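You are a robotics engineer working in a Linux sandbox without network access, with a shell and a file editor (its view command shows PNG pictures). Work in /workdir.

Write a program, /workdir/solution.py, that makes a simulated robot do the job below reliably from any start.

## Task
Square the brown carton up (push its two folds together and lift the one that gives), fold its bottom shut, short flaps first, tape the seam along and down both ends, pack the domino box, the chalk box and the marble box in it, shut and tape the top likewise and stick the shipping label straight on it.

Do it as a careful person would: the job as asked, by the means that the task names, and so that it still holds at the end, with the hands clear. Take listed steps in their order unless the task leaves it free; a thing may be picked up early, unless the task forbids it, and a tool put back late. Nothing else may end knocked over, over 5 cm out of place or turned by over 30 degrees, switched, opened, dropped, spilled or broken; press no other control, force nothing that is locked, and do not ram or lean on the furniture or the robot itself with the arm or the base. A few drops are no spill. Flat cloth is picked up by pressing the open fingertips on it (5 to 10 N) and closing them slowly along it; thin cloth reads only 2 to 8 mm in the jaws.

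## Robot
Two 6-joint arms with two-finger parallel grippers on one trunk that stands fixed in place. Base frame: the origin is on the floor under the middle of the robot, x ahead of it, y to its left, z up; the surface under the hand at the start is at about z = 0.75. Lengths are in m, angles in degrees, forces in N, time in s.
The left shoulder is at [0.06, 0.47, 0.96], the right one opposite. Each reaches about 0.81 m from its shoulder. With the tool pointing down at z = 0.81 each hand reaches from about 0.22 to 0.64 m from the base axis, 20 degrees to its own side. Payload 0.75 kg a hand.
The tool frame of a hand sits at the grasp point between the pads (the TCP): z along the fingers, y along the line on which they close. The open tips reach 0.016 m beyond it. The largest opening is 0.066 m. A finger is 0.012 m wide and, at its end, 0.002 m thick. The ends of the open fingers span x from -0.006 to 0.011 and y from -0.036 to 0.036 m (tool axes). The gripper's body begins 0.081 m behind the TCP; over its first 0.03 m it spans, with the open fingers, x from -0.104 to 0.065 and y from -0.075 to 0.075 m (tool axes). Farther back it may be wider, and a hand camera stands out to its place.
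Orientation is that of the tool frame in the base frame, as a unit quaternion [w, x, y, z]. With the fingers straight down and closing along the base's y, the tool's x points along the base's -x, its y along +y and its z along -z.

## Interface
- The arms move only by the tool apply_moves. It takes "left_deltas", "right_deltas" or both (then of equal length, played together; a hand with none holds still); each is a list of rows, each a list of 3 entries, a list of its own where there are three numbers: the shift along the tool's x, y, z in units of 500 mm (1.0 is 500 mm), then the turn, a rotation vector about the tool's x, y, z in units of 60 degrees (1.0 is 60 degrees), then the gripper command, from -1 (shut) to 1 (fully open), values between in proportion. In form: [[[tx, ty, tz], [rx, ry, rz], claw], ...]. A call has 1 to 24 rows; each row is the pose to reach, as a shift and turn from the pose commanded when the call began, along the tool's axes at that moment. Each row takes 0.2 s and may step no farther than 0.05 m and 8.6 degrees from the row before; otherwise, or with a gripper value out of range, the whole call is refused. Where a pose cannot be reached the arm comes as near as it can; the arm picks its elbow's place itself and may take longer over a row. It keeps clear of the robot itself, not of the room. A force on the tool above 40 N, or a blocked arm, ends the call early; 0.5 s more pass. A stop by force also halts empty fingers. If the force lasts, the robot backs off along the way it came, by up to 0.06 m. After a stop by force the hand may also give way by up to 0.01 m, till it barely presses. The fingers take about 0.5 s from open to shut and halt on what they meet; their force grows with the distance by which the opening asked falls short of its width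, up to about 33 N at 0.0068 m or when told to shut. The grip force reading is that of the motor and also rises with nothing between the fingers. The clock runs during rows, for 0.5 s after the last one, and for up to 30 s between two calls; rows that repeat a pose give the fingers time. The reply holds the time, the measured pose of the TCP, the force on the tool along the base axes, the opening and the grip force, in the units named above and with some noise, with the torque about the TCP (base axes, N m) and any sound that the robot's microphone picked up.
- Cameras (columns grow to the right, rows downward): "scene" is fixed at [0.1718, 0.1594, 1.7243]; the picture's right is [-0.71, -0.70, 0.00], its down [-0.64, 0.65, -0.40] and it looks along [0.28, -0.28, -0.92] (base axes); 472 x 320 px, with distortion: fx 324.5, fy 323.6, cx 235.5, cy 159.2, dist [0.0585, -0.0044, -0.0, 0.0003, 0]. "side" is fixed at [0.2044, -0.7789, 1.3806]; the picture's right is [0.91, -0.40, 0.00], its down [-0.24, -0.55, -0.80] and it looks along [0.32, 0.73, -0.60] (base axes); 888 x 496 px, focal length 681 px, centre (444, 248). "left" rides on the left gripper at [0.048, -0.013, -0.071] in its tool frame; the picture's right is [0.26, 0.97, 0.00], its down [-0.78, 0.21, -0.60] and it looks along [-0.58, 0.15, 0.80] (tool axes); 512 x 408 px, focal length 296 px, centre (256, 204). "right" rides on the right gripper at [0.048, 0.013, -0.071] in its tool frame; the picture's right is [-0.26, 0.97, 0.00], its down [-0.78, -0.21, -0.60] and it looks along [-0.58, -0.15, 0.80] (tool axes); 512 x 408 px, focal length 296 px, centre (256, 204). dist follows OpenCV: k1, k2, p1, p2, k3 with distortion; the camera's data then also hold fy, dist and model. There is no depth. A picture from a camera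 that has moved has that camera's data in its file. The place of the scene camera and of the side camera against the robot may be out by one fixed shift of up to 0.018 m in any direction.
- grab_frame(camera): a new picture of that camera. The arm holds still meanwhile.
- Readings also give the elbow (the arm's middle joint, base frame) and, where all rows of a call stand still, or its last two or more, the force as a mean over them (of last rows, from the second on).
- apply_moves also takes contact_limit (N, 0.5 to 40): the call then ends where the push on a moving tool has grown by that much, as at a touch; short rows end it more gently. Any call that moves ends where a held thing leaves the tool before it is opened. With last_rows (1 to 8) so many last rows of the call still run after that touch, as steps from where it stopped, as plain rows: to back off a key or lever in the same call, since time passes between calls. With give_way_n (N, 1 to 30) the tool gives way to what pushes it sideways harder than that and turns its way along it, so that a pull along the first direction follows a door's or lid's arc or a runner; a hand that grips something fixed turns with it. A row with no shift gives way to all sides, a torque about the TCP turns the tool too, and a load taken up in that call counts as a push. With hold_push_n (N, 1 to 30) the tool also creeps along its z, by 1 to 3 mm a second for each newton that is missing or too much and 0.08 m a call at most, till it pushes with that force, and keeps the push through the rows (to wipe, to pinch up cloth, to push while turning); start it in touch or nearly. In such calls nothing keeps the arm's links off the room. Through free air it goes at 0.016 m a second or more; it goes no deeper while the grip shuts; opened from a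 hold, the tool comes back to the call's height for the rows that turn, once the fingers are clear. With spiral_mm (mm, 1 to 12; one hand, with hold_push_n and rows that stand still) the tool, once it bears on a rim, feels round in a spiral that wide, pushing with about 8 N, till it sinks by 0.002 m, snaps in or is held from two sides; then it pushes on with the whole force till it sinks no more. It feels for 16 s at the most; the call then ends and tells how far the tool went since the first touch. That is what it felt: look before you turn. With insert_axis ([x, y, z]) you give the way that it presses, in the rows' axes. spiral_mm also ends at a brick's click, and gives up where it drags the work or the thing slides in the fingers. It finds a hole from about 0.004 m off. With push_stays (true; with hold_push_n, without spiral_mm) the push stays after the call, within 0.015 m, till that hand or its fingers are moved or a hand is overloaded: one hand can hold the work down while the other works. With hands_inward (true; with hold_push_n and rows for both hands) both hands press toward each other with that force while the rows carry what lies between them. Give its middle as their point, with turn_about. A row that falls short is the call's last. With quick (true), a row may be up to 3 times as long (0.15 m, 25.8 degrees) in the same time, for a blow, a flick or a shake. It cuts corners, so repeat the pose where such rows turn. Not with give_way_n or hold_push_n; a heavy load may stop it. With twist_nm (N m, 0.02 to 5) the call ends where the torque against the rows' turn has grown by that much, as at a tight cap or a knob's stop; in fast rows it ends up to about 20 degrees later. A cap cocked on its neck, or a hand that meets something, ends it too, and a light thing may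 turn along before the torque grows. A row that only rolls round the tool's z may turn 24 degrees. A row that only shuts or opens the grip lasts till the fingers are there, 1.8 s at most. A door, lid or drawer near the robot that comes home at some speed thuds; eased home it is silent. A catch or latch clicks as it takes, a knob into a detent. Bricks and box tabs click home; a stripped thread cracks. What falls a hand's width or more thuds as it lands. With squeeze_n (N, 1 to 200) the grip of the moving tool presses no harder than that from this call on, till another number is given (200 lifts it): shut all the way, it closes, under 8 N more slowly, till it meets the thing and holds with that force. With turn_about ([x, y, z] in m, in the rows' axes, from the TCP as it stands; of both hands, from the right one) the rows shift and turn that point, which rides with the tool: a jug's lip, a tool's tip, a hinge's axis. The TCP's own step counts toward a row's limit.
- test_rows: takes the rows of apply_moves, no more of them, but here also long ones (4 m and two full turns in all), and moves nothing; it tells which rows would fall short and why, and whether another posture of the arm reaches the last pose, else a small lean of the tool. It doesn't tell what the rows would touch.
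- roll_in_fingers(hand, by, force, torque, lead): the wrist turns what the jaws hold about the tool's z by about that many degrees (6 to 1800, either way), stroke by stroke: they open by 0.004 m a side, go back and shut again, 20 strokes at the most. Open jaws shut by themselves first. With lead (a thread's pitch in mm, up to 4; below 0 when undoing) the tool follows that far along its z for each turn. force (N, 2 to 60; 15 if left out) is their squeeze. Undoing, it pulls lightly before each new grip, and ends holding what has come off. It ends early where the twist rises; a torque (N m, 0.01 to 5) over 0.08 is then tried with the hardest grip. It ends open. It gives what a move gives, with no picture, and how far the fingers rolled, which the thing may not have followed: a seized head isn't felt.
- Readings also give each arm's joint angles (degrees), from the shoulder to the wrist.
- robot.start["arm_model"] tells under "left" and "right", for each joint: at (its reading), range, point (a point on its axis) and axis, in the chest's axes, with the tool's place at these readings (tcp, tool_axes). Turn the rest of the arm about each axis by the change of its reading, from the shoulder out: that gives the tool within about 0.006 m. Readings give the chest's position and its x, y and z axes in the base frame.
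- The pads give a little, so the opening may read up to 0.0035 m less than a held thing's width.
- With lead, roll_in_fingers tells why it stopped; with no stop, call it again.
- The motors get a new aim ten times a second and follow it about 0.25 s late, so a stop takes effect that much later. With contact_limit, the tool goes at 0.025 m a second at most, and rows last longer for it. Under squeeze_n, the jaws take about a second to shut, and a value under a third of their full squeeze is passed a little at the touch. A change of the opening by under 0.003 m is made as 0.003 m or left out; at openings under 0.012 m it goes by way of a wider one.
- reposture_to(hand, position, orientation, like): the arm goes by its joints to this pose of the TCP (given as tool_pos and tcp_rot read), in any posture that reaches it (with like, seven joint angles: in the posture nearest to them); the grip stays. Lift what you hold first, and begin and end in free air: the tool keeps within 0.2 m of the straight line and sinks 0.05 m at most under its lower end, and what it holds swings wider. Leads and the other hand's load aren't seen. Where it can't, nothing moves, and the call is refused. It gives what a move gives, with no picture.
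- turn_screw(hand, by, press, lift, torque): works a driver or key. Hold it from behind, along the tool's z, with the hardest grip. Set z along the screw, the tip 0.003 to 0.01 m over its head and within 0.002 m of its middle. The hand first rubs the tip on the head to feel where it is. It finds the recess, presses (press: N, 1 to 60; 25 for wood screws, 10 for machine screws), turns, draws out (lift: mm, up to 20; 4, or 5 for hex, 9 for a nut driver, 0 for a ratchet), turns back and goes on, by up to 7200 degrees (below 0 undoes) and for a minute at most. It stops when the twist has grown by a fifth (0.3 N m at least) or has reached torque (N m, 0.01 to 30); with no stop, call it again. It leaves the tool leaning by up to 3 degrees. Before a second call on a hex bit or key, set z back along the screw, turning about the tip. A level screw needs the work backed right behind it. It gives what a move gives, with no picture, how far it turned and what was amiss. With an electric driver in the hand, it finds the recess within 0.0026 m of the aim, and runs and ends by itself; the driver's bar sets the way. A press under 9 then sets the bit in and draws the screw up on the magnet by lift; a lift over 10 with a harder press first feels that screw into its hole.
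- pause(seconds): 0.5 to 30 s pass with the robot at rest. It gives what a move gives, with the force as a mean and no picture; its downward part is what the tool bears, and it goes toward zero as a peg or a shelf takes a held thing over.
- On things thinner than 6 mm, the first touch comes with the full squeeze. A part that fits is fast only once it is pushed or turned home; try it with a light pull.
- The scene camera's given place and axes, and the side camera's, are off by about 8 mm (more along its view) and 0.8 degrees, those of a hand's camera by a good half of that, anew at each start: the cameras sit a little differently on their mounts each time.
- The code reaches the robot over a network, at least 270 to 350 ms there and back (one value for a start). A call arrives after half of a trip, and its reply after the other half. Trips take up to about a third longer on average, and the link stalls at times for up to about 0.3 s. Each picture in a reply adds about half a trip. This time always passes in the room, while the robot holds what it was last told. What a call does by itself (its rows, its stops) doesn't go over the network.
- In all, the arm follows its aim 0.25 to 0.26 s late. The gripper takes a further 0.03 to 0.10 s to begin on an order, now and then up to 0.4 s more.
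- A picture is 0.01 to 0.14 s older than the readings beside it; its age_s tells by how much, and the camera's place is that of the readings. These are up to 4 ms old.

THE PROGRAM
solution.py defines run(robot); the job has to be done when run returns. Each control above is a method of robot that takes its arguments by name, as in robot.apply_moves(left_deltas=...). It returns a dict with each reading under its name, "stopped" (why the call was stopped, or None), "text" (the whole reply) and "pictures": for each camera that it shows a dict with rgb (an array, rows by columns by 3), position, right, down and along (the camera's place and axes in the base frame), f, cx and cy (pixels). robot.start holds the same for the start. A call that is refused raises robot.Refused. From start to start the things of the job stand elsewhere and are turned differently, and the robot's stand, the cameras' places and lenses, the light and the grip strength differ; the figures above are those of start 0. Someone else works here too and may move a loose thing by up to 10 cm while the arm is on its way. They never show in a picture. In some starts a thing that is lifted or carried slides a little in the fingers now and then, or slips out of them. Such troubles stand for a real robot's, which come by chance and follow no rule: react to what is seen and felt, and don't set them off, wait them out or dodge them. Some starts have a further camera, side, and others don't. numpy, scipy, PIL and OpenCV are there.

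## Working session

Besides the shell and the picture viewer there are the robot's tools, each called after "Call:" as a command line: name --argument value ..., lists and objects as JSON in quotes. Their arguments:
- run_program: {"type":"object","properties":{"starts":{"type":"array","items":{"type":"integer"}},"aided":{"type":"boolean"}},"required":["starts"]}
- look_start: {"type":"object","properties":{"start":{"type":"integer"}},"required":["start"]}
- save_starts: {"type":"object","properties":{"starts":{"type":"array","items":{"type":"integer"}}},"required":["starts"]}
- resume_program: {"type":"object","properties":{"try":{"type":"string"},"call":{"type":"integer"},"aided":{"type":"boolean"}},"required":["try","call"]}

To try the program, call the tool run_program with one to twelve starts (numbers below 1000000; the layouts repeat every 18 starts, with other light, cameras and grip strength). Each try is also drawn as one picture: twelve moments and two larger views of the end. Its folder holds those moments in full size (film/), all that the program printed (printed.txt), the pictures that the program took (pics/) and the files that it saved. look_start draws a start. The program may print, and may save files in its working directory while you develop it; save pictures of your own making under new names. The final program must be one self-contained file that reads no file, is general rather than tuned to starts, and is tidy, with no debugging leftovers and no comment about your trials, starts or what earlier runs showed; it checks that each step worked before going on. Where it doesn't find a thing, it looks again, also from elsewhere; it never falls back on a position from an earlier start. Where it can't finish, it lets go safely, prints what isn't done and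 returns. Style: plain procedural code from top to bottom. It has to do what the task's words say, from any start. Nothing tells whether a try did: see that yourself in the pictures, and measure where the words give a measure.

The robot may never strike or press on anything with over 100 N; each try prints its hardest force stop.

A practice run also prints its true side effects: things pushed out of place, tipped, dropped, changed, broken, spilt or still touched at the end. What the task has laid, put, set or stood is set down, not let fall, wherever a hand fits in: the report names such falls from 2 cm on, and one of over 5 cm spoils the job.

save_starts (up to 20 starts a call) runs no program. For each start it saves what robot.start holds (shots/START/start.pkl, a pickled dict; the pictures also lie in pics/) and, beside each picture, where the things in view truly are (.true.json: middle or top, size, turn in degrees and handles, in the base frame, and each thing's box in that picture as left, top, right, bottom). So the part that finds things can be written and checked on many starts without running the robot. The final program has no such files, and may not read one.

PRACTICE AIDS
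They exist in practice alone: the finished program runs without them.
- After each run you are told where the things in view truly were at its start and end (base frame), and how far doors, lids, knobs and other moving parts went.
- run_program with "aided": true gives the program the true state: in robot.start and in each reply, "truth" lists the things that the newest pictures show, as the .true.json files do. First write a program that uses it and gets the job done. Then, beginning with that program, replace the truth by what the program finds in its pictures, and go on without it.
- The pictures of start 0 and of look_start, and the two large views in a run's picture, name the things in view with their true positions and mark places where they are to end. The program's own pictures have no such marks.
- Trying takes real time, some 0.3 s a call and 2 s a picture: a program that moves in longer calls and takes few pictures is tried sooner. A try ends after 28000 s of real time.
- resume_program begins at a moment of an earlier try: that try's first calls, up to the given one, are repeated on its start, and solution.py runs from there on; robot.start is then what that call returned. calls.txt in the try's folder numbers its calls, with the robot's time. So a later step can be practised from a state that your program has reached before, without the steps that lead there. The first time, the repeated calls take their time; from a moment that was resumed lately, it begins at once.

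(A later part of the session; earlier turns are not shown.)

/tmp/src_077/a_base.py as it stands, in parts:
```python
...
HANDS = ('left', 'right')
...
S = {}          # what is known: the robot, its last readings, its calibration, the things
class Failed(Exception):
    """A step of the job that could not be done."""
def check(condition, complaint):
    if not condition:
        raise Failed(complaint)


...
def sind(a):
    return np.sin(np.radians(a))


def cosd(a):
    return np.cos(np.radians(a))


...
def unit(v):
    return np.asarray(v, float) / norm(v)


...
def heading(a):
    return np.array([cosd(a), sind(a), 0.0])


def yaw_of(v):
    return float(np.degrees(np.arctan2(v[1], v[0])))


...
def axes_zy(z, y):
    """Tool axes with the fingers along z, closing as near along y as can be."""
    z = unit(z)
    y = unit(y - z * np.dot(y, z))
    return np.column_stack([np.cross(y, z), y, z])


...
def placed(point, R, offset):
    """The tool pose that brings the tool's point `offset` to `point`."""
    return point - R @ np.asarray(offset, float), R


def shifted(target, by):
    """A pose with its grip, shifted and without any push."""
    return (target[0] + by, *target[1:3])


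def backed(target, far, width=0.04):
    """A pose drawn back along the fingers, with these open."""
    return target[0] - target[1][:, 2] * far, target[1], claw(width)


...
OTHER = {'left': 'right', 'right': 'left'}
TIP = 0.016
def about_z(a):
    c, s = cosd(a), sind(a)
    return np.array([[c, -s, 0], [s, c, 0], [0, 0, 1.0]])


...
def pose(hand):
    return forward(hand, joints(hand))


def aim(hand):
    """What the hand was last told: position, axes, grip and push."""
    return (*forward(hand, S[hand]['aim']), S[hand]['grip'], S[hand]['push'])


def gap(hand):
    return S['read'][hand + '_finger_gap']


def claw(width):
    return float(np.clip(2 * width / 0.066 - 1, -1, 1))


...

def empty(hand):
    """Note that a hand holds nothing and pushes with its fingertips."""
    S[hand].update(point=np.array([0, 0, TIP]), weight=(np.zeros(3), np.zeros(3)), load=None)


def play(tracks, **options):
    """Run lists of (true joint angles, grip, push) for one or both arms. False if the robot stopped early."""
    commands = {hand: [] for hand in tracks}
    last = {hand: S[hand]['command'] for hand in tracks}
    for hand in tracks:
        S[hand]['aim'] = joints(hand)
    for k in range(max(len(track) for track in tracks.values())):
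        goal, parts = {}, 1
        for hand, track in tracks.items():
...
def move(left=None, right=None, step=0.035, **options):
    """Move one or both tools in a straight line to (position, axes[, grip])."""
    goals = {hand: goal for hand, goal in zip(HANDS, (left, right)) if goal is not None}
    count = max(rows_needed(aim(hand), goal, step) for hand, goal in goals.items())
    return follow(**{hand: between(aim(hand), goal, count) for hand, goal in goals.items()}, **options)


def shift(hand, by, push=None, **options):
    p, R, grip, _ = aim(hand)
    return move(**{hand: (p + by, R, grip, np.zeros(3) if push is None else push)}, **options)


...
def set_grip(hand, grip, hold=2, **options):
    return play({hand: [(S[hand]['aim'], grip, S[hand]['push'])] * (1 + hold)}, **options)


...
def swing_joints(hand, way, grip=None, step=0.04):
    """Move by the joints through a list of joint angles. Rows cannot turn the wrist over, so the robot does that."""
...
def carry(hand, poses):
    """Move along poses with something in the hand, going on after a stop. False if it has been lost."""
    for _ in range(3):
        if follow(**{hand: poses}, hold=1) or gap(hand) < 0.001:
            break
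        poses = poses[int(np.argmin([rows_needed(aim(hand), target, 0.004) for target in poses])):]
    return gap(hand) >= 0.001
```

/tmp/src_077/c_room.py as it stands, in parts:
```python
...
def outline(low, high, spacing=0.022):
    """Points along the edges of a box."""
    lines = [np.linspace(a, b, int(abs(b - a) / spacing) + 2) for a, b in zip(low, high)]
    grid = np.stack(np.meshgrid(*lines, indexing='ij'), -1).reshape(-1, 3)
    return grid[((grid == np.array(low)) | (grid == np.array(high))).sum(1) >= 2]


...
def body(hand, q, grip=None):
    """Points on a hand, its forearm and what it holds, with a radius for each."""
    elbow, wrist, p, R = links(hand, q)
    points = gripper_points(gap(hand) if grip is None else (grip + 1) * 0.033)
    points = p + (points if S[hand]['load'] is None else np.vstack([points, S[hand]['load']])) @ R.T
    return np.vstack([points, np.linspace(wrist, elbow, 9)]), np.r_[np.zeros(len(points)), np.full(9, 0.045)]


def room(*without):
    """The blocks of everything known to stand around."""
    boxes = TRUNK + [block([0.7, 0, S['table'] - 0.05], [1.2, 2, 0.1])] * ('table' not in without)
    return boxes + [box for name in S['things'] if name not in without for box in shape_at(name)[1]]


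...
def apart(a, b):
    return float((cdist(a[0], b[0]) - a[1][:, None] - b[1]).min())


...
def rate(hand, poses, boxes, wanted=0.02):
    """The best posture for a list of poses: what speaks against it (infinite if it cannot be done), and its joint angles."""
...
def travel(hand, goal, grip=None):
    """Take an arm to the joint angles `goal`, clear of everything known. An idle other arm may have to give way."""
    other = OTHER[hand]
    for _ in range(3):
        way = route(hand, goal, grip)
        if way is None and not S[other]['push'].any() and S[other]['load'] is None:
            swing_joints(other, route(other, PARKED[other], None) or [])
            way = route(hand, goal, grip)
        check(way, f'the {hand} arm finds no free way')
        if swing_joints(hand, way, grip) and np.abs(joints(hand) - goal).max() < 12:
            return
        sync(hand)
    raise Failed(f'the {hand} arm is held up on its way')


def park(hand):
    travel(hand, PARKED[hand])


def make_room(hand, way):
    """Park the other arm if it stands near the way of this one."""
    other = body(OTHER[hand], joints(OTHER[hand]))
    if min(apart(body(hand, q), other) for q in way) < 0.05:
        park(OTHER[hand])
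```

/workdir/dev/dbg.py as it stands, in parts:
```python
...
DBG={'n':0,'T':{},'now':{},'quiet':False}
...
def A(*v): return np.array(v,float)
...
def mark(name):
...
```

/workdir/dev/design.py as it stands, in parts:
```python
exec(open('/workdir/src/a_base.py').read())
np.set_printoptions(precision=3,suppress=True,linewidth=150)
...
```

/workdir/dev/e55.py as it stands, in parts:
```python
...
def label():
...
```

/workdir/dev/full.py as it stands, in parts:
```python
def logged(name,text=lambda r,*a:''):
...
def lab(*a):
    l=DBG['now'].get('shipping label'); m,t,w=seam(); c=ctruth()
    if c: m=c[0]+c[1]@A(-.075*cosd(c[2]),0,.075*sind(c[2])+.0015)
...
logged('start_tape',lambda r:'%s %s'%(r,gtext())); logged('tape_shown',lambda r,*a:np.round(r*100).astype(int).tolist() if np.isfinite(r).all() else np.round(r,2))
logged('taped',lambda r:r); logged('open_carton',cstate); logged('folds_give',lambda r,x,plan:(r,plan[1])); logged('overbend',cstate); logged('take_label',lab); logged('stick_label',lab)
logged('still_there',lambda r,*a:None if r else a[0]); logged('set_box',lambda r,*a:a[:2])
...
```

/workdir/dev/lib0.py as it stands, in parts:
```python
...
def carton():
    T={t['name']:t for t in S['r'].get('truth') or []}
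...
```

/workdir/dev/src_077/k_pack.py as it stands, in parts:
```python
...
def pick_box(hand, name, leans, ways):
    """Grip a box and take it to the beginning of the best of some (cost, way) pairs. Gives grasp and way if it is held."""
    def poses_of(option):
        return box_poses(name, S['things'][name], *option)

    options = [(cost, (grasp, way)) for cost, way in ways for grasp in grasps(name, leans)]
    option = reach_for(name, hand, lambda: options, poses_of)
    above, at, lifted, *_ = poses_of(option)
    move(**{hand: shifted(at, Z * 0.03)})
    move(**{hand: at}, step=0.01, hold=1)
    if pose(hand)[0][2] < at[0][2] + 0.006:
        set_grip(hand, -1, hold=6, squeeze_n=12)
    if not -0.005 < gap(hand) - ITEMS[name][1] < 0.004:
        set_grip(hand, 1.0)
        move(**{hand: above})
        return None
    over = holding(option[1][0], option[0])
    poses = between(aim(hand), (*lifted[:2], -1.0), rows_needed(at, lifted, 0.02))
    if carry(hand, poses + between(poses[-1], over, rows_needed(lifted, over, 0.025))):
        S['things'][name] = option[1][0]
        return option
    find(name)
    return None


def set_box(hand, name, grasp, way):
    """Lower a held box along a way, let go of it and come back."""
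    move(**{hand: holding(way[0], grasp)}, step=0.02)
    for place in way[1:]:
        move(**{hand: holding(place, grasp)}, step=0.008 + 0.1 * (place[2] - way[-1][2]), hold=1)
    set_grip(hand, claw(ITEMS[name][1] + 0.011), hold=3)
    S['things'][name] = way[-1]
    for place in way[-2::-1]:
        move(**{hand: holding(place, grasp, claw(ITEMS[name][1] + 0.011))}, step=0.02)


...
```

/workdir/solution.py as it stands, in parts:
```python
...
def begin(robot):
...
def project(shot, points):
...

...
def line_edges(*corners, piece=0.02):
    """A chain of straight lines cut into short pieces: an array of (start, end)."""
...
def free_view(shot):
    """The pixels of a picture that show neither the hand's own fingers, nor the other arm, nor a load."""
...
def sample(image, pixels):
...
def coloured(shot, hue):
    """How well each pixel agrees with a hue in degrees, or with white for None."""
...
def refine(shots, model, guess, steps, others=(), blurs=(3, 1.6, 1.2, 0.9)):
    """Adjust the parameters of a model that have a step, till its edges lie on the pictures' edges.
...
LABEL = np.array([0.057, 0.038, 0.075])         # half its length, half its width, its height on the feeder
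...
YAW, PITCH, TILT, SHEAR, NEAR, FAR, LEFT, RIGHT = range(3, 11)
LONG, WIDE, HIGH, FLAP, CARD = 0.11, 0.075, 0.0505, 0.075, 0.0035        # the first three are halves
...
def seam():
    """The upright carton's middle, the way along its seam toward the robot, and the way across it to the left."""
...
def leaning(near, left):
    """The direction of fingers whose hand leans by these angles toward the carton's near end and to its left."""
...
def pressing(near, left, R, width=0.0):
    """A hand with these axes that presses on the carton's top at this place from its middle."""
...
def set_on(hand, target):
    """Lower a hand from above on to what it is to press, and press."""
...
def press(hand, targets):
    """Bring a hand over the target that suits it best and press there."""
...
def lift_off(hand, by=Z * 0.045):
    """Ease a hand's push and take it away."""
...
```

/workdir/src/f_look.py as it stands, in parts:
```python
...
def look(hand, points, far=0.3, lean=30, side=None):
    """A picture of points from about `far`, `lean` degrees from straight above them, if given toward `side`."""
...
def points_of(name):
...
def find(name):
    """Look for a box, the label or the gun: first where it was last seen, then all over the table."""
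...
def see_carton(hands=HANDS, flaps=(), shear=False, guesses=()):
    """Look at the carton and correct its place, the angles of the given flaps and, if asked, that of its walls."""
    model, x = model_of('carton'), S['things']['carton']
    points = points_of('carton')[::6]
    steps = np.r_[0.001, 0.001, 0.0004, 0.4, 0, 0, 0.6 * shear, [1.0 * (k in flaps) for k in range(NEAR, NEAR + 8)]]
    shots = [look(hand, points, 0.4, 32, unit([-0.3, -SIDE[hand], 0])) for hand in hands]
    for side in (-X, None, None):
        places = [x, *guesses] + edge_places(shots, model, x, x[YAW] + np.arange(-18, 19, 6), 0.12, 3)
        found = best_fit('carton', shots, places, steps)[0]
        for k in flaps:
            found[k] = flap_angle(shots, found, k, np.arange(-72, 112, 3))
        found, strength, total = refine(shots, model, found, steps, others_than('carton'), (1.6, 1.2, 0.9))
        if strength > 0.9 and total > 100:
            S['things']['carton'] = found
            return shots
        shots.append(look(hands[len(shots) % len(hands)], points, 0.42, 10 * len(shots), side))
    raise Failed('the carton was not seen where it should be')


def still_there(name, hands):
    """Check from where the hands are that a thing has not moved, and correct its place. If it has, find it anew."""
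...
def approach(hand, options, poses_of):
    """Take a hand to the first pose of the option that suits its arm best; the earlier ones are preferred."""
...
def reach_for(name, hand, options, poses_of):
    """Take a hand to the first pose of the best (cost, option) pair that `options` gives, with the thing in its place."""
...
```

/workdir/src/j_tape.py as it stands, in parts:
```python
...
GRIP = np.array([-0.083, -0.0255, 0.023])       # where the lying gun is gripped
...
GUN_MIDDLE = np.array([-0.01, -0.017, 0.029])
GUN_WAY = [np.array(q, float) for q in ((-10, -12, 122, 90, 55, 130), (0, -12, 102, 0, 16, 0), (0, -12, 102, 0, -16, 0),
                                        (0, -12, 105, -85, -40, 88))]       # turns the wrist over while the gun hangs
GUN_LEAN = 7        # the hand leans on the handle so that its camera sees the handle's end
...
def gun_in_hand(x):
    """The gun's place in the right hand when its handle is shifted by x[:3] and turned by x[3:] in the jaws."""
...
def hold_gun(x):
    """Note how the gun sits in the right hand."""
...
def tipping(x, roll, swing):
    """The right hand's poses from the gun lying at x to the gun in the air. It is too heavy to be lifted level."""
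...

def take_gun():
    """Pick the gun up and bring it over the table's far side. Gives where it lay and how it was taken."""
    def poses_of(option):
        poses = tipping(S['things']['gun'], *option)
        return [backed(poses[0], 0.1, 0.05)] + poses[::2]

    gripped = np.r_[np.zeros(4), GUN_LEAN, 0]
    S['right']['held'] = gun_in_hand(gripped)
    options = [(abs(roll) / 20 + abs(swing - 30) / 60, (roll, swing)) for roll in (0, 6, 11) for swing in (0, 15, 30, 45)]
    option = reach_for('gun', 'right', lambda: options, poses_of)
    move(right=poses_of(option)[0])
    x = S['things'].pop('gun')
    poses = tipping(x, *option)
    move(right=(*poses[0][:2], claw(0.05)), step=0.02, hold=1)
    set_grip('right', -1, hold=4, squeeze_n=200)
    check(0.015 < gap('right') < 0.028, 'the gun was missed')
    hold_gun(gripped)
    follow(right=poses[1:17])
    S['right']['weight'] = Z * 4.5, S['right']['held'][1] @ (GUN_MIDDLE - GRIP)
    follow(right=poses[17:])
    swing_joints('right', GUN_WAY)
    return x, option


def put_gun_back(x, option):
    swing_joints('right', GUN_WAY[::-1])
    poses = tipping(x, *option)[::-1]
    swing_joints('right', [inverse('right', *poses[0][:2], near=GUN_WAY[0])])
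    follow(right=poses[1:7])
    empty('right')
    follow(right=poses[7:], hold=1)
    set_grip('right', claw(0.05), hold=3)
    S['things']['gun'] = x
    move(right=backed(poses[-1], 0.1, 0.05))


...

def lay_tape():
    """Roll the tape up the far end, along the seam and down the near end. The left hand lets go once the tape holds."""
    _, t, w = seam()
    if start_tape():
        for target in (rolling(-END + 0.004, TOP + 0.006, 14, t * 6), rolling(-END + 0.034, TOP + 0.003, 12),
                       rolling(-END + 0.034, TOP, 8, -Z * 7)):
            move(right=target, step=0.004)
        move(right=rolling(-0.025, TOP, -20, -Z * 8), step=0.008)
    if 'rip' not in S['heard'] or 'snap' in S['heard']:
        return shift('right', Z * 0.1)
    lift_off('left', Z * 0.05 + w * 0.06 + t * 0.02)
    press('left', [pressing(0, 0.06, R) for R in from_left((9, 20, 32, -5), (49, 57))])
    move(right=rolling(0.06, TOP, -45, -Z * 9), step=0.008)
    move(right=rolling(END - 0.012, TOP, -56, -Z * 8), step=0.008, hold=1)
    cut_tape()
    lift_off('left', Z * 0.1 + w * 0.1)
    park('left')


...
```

View /workdir/v/a.png

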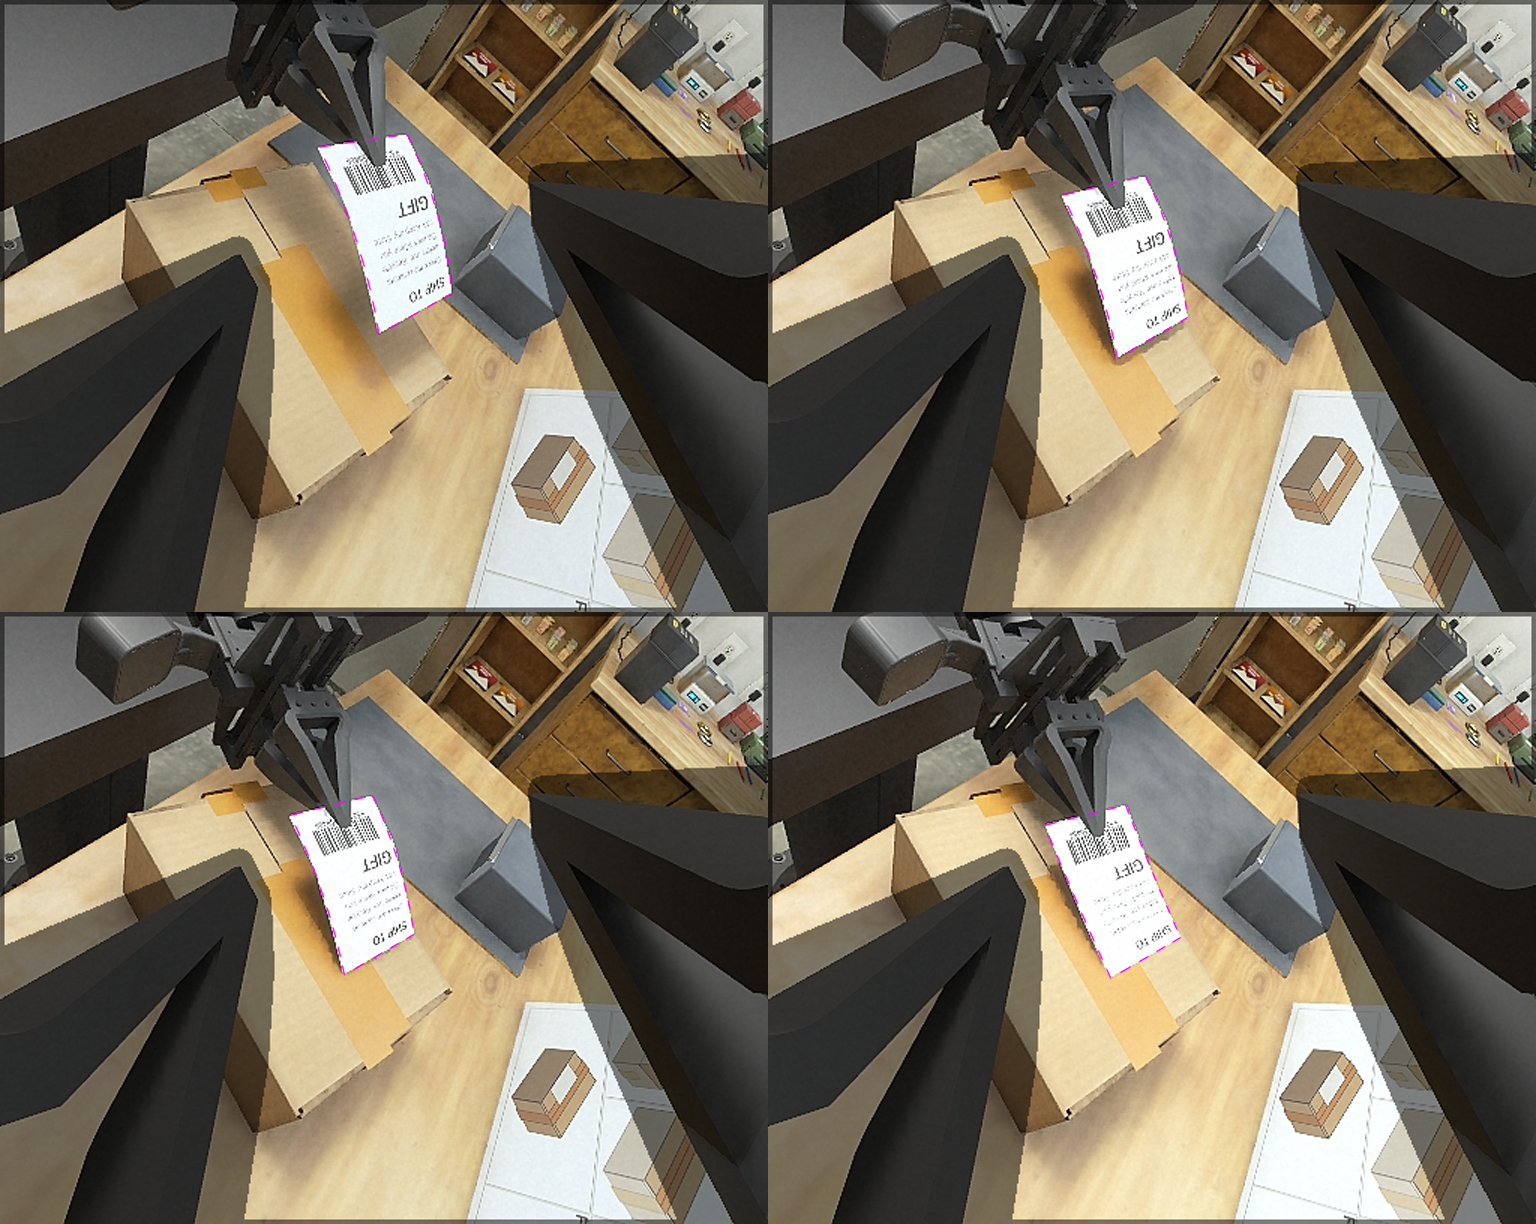

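```bash
cd /workdir && cat > src/l_label.py <<'E'


# ---------------------------------------------------------------- the label

HELD = 0.014        # how much of the label's end is between the fingers
LABEL_LEFT = 0.031      # how far to the left of the seam the label's middle goes


def on_label(point, way, pitch, sense, grip=-1.0):
    """The left hand with one finger over the other and its tips at a point. It points along a way and down by `pitch`."""
    return (*placed(point, axes_zy(way * cosd(pitch) - Z * sind(pitch), Z * sense), (0.002, 0, TIP)), grip)


def peeling(option):
    """The left hand's poses on to the label's free end, and away with it."""
    x = S['things']['label']
    way = heading(x[YAW])
    end = x[:3] + Z * LABEL[2] - way * (LABEL[0] - HELD)
    return [on_label(end + way * on + Z * up, way, *option, claw(width)) for on, up, width in (
        (-0.035, 0.04, 0.035), (-0.027, 0.002, 0.035), (0, -0.003, 0.035), (-0.02, 0.035, 0), (-0.03, 0.08, 0), (-0.02, 0.12, 0))]


def laying(up, sense, slid=(0, 0, 0), back=0.0, grip=-1.0):
    """The left hand's pose with the label's held end this high over the carton and its free end at its place."""
    middle, t, w = seam()
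    near = np.sqrt((2 * LABEL[0] - HELD) ** 2 - min(up, 0.045) ** 2) - LABEL[0] + back + slid[0]
    point = middle + t * near + w * (LABEL_LEFT - slid[1]) + Z * (HIGH + 0.002 + up)
    return on_label(point, about_z(-slid[2]) @ -t, np.interp(up, (0.012, 0.045), (26, 12)), sense, grip)


def dabbing(near):
    """Poses of the right hand with its open tips on the label."""
    w = seam()[2]
    return [(*pressing(near, LABEL_LEFT, axes_zy(leaning(lean, 0), w * sense), 0.05)[:3], -Z * 7)
            for lean in (-12, 0, -24) for sense in (1, -1)]


def see_label(shot, tip, yaw, droop):
    """How far the label that reaches from a point toward a heading has slid along and across, and swung. None if it is not there."""
    def model(x):
        way, side = heading(yaw + x[2]), heading(yaw + x[2] + 90)
        spine = np.cumsum([0 * Z] + [(way * cosd(a) - Z * sind(a)) * LABEL[0] / 4 for a in np.linspace(x[3], x[4], 8)], 0)
        spine = tip + unit(spine[1]) * (x[0] - HELD) + side * x[1] + spine
        return line_edges(*(spine + side * LABEL[1]), *(spine - side * LABEL[1])[::-1], spine[0] + side * LABEL[1]), []

    shot = dict(shot, free=free_view(dict(shot, masks=shot['masks'][:2])))
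    fits = [refine([shot], model, (0, across, swung, 13 * droop, 35 * droop), (0.001, 0.001, 0.7, droop, 2 * droop), blurs=(4, 2.5, 1.6, 1))
            for across, swung in product((0, -0.012, 0.012), (0, -12, 12, -25, 25))]
    x, strength, _ = max(fits, key=lambda fit: fit[2])
    rim = model(x)[0].mean(1)
    white = sample(coloured(shot, None), project(shot, 0.8 * rim + 0.2 * rim.mean(0))).mean()
    return x[:3] if strength > 1.5 and white > 0.4 else None


def take_label():
    """Peel the label off its feeder and hold it over the carton. Gives which finger is uppermost and how the label sits."""
    def hovering(sense):
        return [laying(up, sense) for up in (0.1, 0.045, 0.012)]

    def options():
        costs = {sense: rate('left', hovering(sense), room('carton'))[0] for sense in (1, -1)}
        return [(abs(pitch - 22) / 20 + costs[sense], (pitch, sense)) for pitch, sense in product((22, 30, 38, 45), costs)]

    option = reach_for('label', 'left', options, peeling)
    poses = peeling(option)
    move(left=poses[1], hold=1)
    move(left=poses[2], step=0.008, hold=1)
    set_grip('left', -1, hold=4, squeeze_n=200)
    for target, step in zip(poses[3:], (0.005, 0.008, 0.02)):
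        move(left=target, step=step)
    for tries in range(3):
        S['left']['load'] = outline([-0.038, -0.04, 0], [0.038, 0.04, 0.115])
        approach('left', [option[1]], hovering)
        S['left']['load'] = np.array([Z * TIP])
        middle, t, w = seam()
        shot = look('right', middle + Z * 0.12 + w * LABEL_LEFT + np.outer((-0.06, 0, 0.06), t), 0.3, 45, -w)
        if tries == 2 or still_there('carton', ['right']):
            p, R = pose('left')
            return option[1], see_label(shot, p + R @ (0.002, 0, TIP), yaw_of(R[:, 2]), 1)


def lay_label(sense, slid):
    """Lay the label's free end on the carton, pin it there, let go of the other end and press it all down."""
    for up in (0.07, 0.045, 0.03, 0.02):
        move(left=laying(up, sense, slid), step=0.005, hold=1)
    press('right', dabbing(-0.04))
    move(left=laying(0.02, sense, slid, 0, claw(0.014)), hold=3)
    move(left=laying(0.018, sense, slid, 0.03, claw(0.014)), step=0.004, hold=1)
    move(left=laying(0.06, sense, slid, 0.06, claw(0.014)))
    empty('left')
    park('left')
    for near in (-0.015, 0.015, 0.04):
        target = pressing(near, LABEL_LEFT, aim('right')[1], 0.05)
        move(right=shifted(aim('right'), Z * 0.025), step=0.01)
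        move(right=shifted(target, Z * 0.025))
        set_on('right', (*target[:3], -Z * 7))
    lift_off('right')


def stick_label():
    for _ in range(4):
        sense, slid = take_label()
        if slid is not None:
            break
        empty('left')
        find('label')
    check(slid is not None, 'the label does not come off its feeder')
    lay_label(sense, slid)
    see_carton()
    middle, t, w = seam()
    place = middle + Z * (HIGH + 0.002) + w * LABEL_LEFT
    shot = look('right', place + np.outer((-0.06, 0, 0.06), t), 0.26, 10)
    slid = see_label(shot, place + t * (LABEL[0] - HELD), yaw_of(-t), 0)
    check(slid is not None and abs(slid[2]) < 6, 'the label does not lie straight on the carton')
E
cat > src/z_run.py <<'E'


def let_go(hand):
    """Set down what a hand still holds, and take the hand clear."""
    if S[hand]['load'] is not None:
        p, R = pose(hand)
        shift(hand, Z * (S['table'] - (p + S[hand]['load'] @ R.T)[:, 2].min()), step=0.01, contact_limit=8)
        set_grip(hand, claw(gap(hand) + 0.012), hold=3)
        empty(hand)
    if pose(hand)[0][2] < S['table'] + 0.23:
        lift_off(hand, Z * 0.06)
    park(hand)


def run(robot):
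    begin(robot)
    for k, (_, step) in enumerate(STEPS):
        try:
            step()
        except Exception as trouble:
            print(f'Not done: {"; ".join(name for name, _ in STEPS[k:])}. Reason: {trouble}.')
            break
    else:
        print('The carton is packed, taped and labelled.')
    for hand in HANDS:
        try:
            let_go(hand)
        except Exception as trouble:
            print(f'The {hand} hand stays where it is: {trouble}.')
E
python - <<'E'
s=open('src/f_look.py').read()
s=s.replace("""    points = points_of('carton')[::6]
""","""    points, hands = points_of('carton')[::6], [hand for hand in hands if idle(hand)]
""")
open('src/f_look.py','w').write(s)
s=open('src/a_base.py').read()
s=s.replace('''def play(tracks''','''def idle(hand):
    return S[hand]['load'] is None and not S[hand]['push'].any()


def play(tracks''')
open('src/a_base.py','w').write(s)
s=open('src/c_room.py').read()
s=s.replace("if way is None and not S[other]['push'].any() and S[other]['load'] is None:","if way is None and idle(other):")
s=s.replace('''"""Park the other arm if it stands near the way of this one."""''','''"""Park the other arm if it stands idle near the way of this one."""''').replace("    if min(apart(body(hand, q), other) for q in way) < 0.05:","    if idle(OTHER[hand]) and min(apart(body(hand, q), other) for q in way) < 0.05:")
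open('src/c_room.py','w').write(s)
s=open('src/k_pack.py').read()
s=s.replace("""        S['things'][name] = option[1][0]
        return option""","""        S['things'][name] = option[1][0]
        S[hand]['load'] = (points_of(name) - over[0]) @ over[1]
        return option""")
s=s.replace("""    S['things'][name] = way[-1]
""","""    empty(hand)
    S['things'][name] = way[-1]
""")
open('src/k_pack.py','w').write(s)
s=open('src/j_tape.py').read()
a=s.index('def take_gun'); b=s.index('def put_gun_back')
s=s[:a]+'''def take_gun():
    """Pick the gun up and bring it over the table's far side. Gives where it lay and how it was taken."""
    def poses_of(option):
        poses = tipping(S['things']['gun'], *option)
        return [backed(poses[0], 0.1, 0.05)] + poses[::2]

    gripped = np.r_[np.zeros(4), GUN_LEAN, 0]
    options = [(abs(roll) / 20 + abs(swing - 30) / 60, (roll, swing)) for roll in (0, 6, 11) for swing in (0, 15, 30, 45)]
    for _ in range(4):
        S['right']['held'] = gun_in_hand(gripped)
        option = reach_for('gun', 'right', lambda: options, poses_of)
        move(right=poses_of(option)[0])
        x = S['things'].pop('gun')
        poses = tipping(x, *option)
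        move(right=(*poses[0][:2], claw(0.05)), step=0.02, hold=1)
        set_grip('right', -1, hold=4, squeeze_n=200)
        hold_gun(gripped)
        if 0.015 < gap('right') < 0.028 and carry('right', poses[1:17]):
            S['right']['weight'] = Z * 4.5, S['right']['held'][1] @ (GUN_MIDDLE - GRIP)
            if carry('right', poses[17:]):
                swing_joints('right', GUN_WAY)
                return x, option
        empty('right')
        set_grip('right', claw(0.05))
        move(right=backed(aim('right'), 0.08, 0.05))
        S['things']['gun'] = x
        find('gun')
    raise Failed('the gun cannot be picked up')


'''+s[b:]
s=s.replace("""        lay_tape()
        put_gun_back(*taken)
""","""        try:
            lay_tape()
        finally:
            put_gun_back(*taken)
""")
open('src/j_tape.py','w').write(s)
E
cat > dev/mk.sh <<'E'
#!/bin/bash
# mk.sh experiment.py : solution.py = src + dbg + experiment
cd /workdir; cat $(ls src/[a-z]*.py) dev/dbg.py dev/$1 > solution.py; python -m py_compile solution.py
E
python - <<'E'
s=open('/workdir/dev/full.py').read()
s=s.replace("logged('take_label',lab); logged('stick_label',lab)","logged('see_label',lambda r,*a:(r,lab()))").replace("logged('open_carton',cstate)","logged('open_carton',cstate)")
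open('/workdir/dev/full.py','w').write(s)
E
cat dev/full.py > dev/e56.py; cat >> dev/e56.py <<'E'
def _wrap(step):
    def g():
        try: globals()[step.__name__]()
        except Exception as e:
            print('FAILED',repr(e),[(x.name,x.lineno) for x in traceback.extract_tb(e.__traceback__) if x.name!='g'],DBG['n']); mark('failed'); raise
    return g
STEPS=[(n,_wrap(s)) for n,s in STEPS]
DBG['quiet']=True
E
cat >> dev/mocks.py <<'E'
def see_label(*a): return A(0.001,0.003,2)
def taped(): return True
def see_gun(*a): pass
E
cat dev/e57.py | tail -12; cat > dev/e64.py <<'E'
def stages():
    DBG['worst']={}
    for n,s in STEPS[1:]: s()
    say('   ',{k:(round(v[0]),v[1]) for k,v in DBG['worst'].items() if v[0]<12})
E
time python dev/dry.py e64.py $(cat dev/all.txt)
```

```text
    see_carton(); middle,t,w=seam()
    for hand, out in (('left', t), ('right', -t)):
        points = middle + out * (LONG + CARD) + np.outer((0.022, 0.03, 0.038), Z)
        look(hand, np.vstack([points - w * 0.06, points + w * 0.06]), 0.25, 50, out)
    return True
def stages():
    for closed in (False,True):
        S['things']['carton']=upright(closed); note_flaps(near=90,far=90,left=90,right=90)
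        for h in HANDS: S[h]['aim']=PARKED[h]
        hold_seam(); taken=take_gun(); lay_tape(); put_gun_back(*taken); taped()
    for n in ITEMS: del S['things'][n]
    stick_label()
009_start0
       left domino box [ 0.27 -0.04  0.75 60.  ] lean 0 camera 1
       right domino box [ 0.363 -0.26   0.757  0.   ] lean 0 camera -1
       left chalk box [ 0.27 -0.04  0.75 30.  ] lean 0 camera -1
       right chalk box [ 0.36  -0.26   0.791  0.   ] lean 0 camera -1
       left marble box [  0.33  -0.02   0.75 -60.  ] lean 0 camera -1
       right marble box [ 0.468 -0.26   0.757  0.   ] lean 22 camera 1
    {'l:chalk box': (12, 'slide_flat:104'), 'l:label': (1, 'set_grip:342')}
    ok, robot time 944 cpu 28
009_start1
       left domino box [ 0.3    0.02   0.748 30.   ] lean 0 camera -1
       right domino box [ 0.363 -0.19   0.755  0.   ] lean 0 camera -1
       left chalk box [ 0.27   0.     0.748 60.   ] lean 0 camera -1
       right chalk box [ 0.36  -0.19   0.789  0.   ] lean 0 camera -1
       left marble box [ 0.33   0.04   0.748 30.   ] lean 0 camera -1
       right marble box [ 0.468 -0.19   0.755  0.   ] lean 22 camera 1
    {'l:label': (1, 'set_grip:342'), 'lim': (11, 'reach_for:145')}
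    ok, robot time 935 cpu 24
060_start2
       left domino box [ 0.3   -0.04   0.753 30.   ] lean 0 camera -1
       right domino box [ 0.363 -0.26   0.76   0.   ] lean 0 camera -1
       left chalk box [ 0.27  -0.04   0.753 30.   ] lean 0 camera -1
       right chalk box [ 0.36  -0.26   0.794  0.   ] lean 0 camera -1
       left marble box [ 0.33  -0.02   0.753 60.   ] lean 0 camera 1
       right marble box [ 0.468 -0.26   0.76   0.   ] lean 22 camera 1
    {'lim': (10, 'slide_flat:102'), 'l:label': (1, 'set_grip:342')}
    ok, robot time 957 cpu 25
060_start3
       left domino box [  0.3    -0.04    0.751 -90.   ] lean 0 camera 1
       right domino box [ 0.363 -0.25   0.758  0.   ] lean 0 camera -1
       left chalk box [ 0.3   -0.02   0.751 30.   ] lean 0 camera -1
       right chalk box [ 0.36  -0.25   0.792  0.   ] lean 0 camera -1
       left marble box [ 0.33  -0.02   0.751 30.   ] lean 0 camera -1
       right marble box [ 0.468 -0.25   0.758  0.   ] lean 22 camera 1
    {'lim': (10, 'look:24'), 'l:label': (1, 'set_grip:342')}
    ok, robot time 934 cpu 27
060_start4
       left domino box [  0.3    -0.04    0.753 -90.   ] lean 0 camera 1
       right domino box [ 0.363 -0.26   0.76   0.   ] lean 0 camera -1
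       left chalk box [ 0.27  -0.04   0.753 30.   ] lean 0 camera -1
       right chalk box [ 0.36  -0.26   0.794  0.   ] lean 0 camera -1
       left marble box [  0.39   -0.04    0.753 -60.   ] lean 14 camera -1
       right marble box [ 0.468 -0.26   0.76   0.   ] lean 22 camera 1
    {'lim': (9, 'come_to_folds:74'), 'l:label': (1, 'set_grip:342')}
    ok, robot time 949 cpu 28
060_start5
       left domino box [  0.3    -0.04    0.751 -90.   ] lean 0 camera 1
       right domino box [ 0.384 -0.26   0.758  0.   ] lean 0 camera -1
       left chalk box [  0.27   -0.06    0.751 -90.   ] lean 14 camera 1
       right chalk box [ 0.381 -0.26   0.792  0.   ] lean 0 camera -1
       left marble box [ 0.24  -0.06   0.751  0.   ] lean 0 camera -1
       right marble box [ 0.49  -0.26   0.758  0.   ] lean 22 camera 1
    {'lim': (8, 'come_to_folds:74'), 'r:trunk': (11, 'pick_box:77'), 'l:label': (1, 'set_grip:342')}
    ok, robot time 954 cpu 26
060_start6
       left domino box [  0.27   -0.04    0.751 -90.   ] lean 0 camera 1
       right domino box [ 0.363 -0.24   0.758  0.   ] lean 0 camera -1
       left chalk box [ 0.27  -0.04   0.751 30.   ] lean 0 camera -1
       right chalk box [ 0.36  -0.24   0.792  0.   ] lean 0 camera -1
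       left marble box [  0.36   -0.02    0.751 -60.   ] lean 14 camera -1
       right marble box [ 0.468 -0.24   0.758  0.   ] lean 22 camera 1
    {'lim': (6, 'take_label:70'), 'l:label': (0, 'set_grip:342')}
    ok, robot time 941 cpu 32
009_start7
       left domino box [ 0.27  -0.04   0.751 60.   ] lean 0 camera 1
       right domino box [ 0.363 -0.26   0.758  0.   ] lean 0 camera -1
       left chalk box [ 0.27  -0.04   0.751 30.   ] lean 0 camera -1
       right chalk box [ 0.36  -0.26   0.792  0.   ] lean 0 camera -1
       left marble box [  0.33   -0.02    0.751 -60.   ] lean 0 camera -1
       right marble box [ 0.468 -0.26   0.758  0.   ] lean 22 camera 1
    {'l:label': (1, 'set_grip:342')}
    ok, robot time 954 cpu 30
060_start8
       left domino box [ 0.27 -0.04  0.75 60.  ] lean 0 camera -1
       right domino box [ 0.363 -0.23   0.757  0.   ] lean 0 camera -1
       left chalk box [ 0.27 -0.04  0.75 60.  ] lean 0 camera -1
       right chalk box [ 0.36  -0.23   0.791  0.   ] lean 0 camera -1
       left marble box [ 0.36  0.    0.75 30.  ] lean 0 camera -1
       right marble box [ 0.468 -0.23   0.757  0.   ] lean 22 camera 1
    {'l:label': (1, 'set_grip:342')}
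    ok, robot time 941 cpu 30
real	4m10.188s
user	4m10.103s
sys	0m0.136s
```

```bash
cd /workdir
bash dev/mk.sh e56.py
```

```text
(no output)
```

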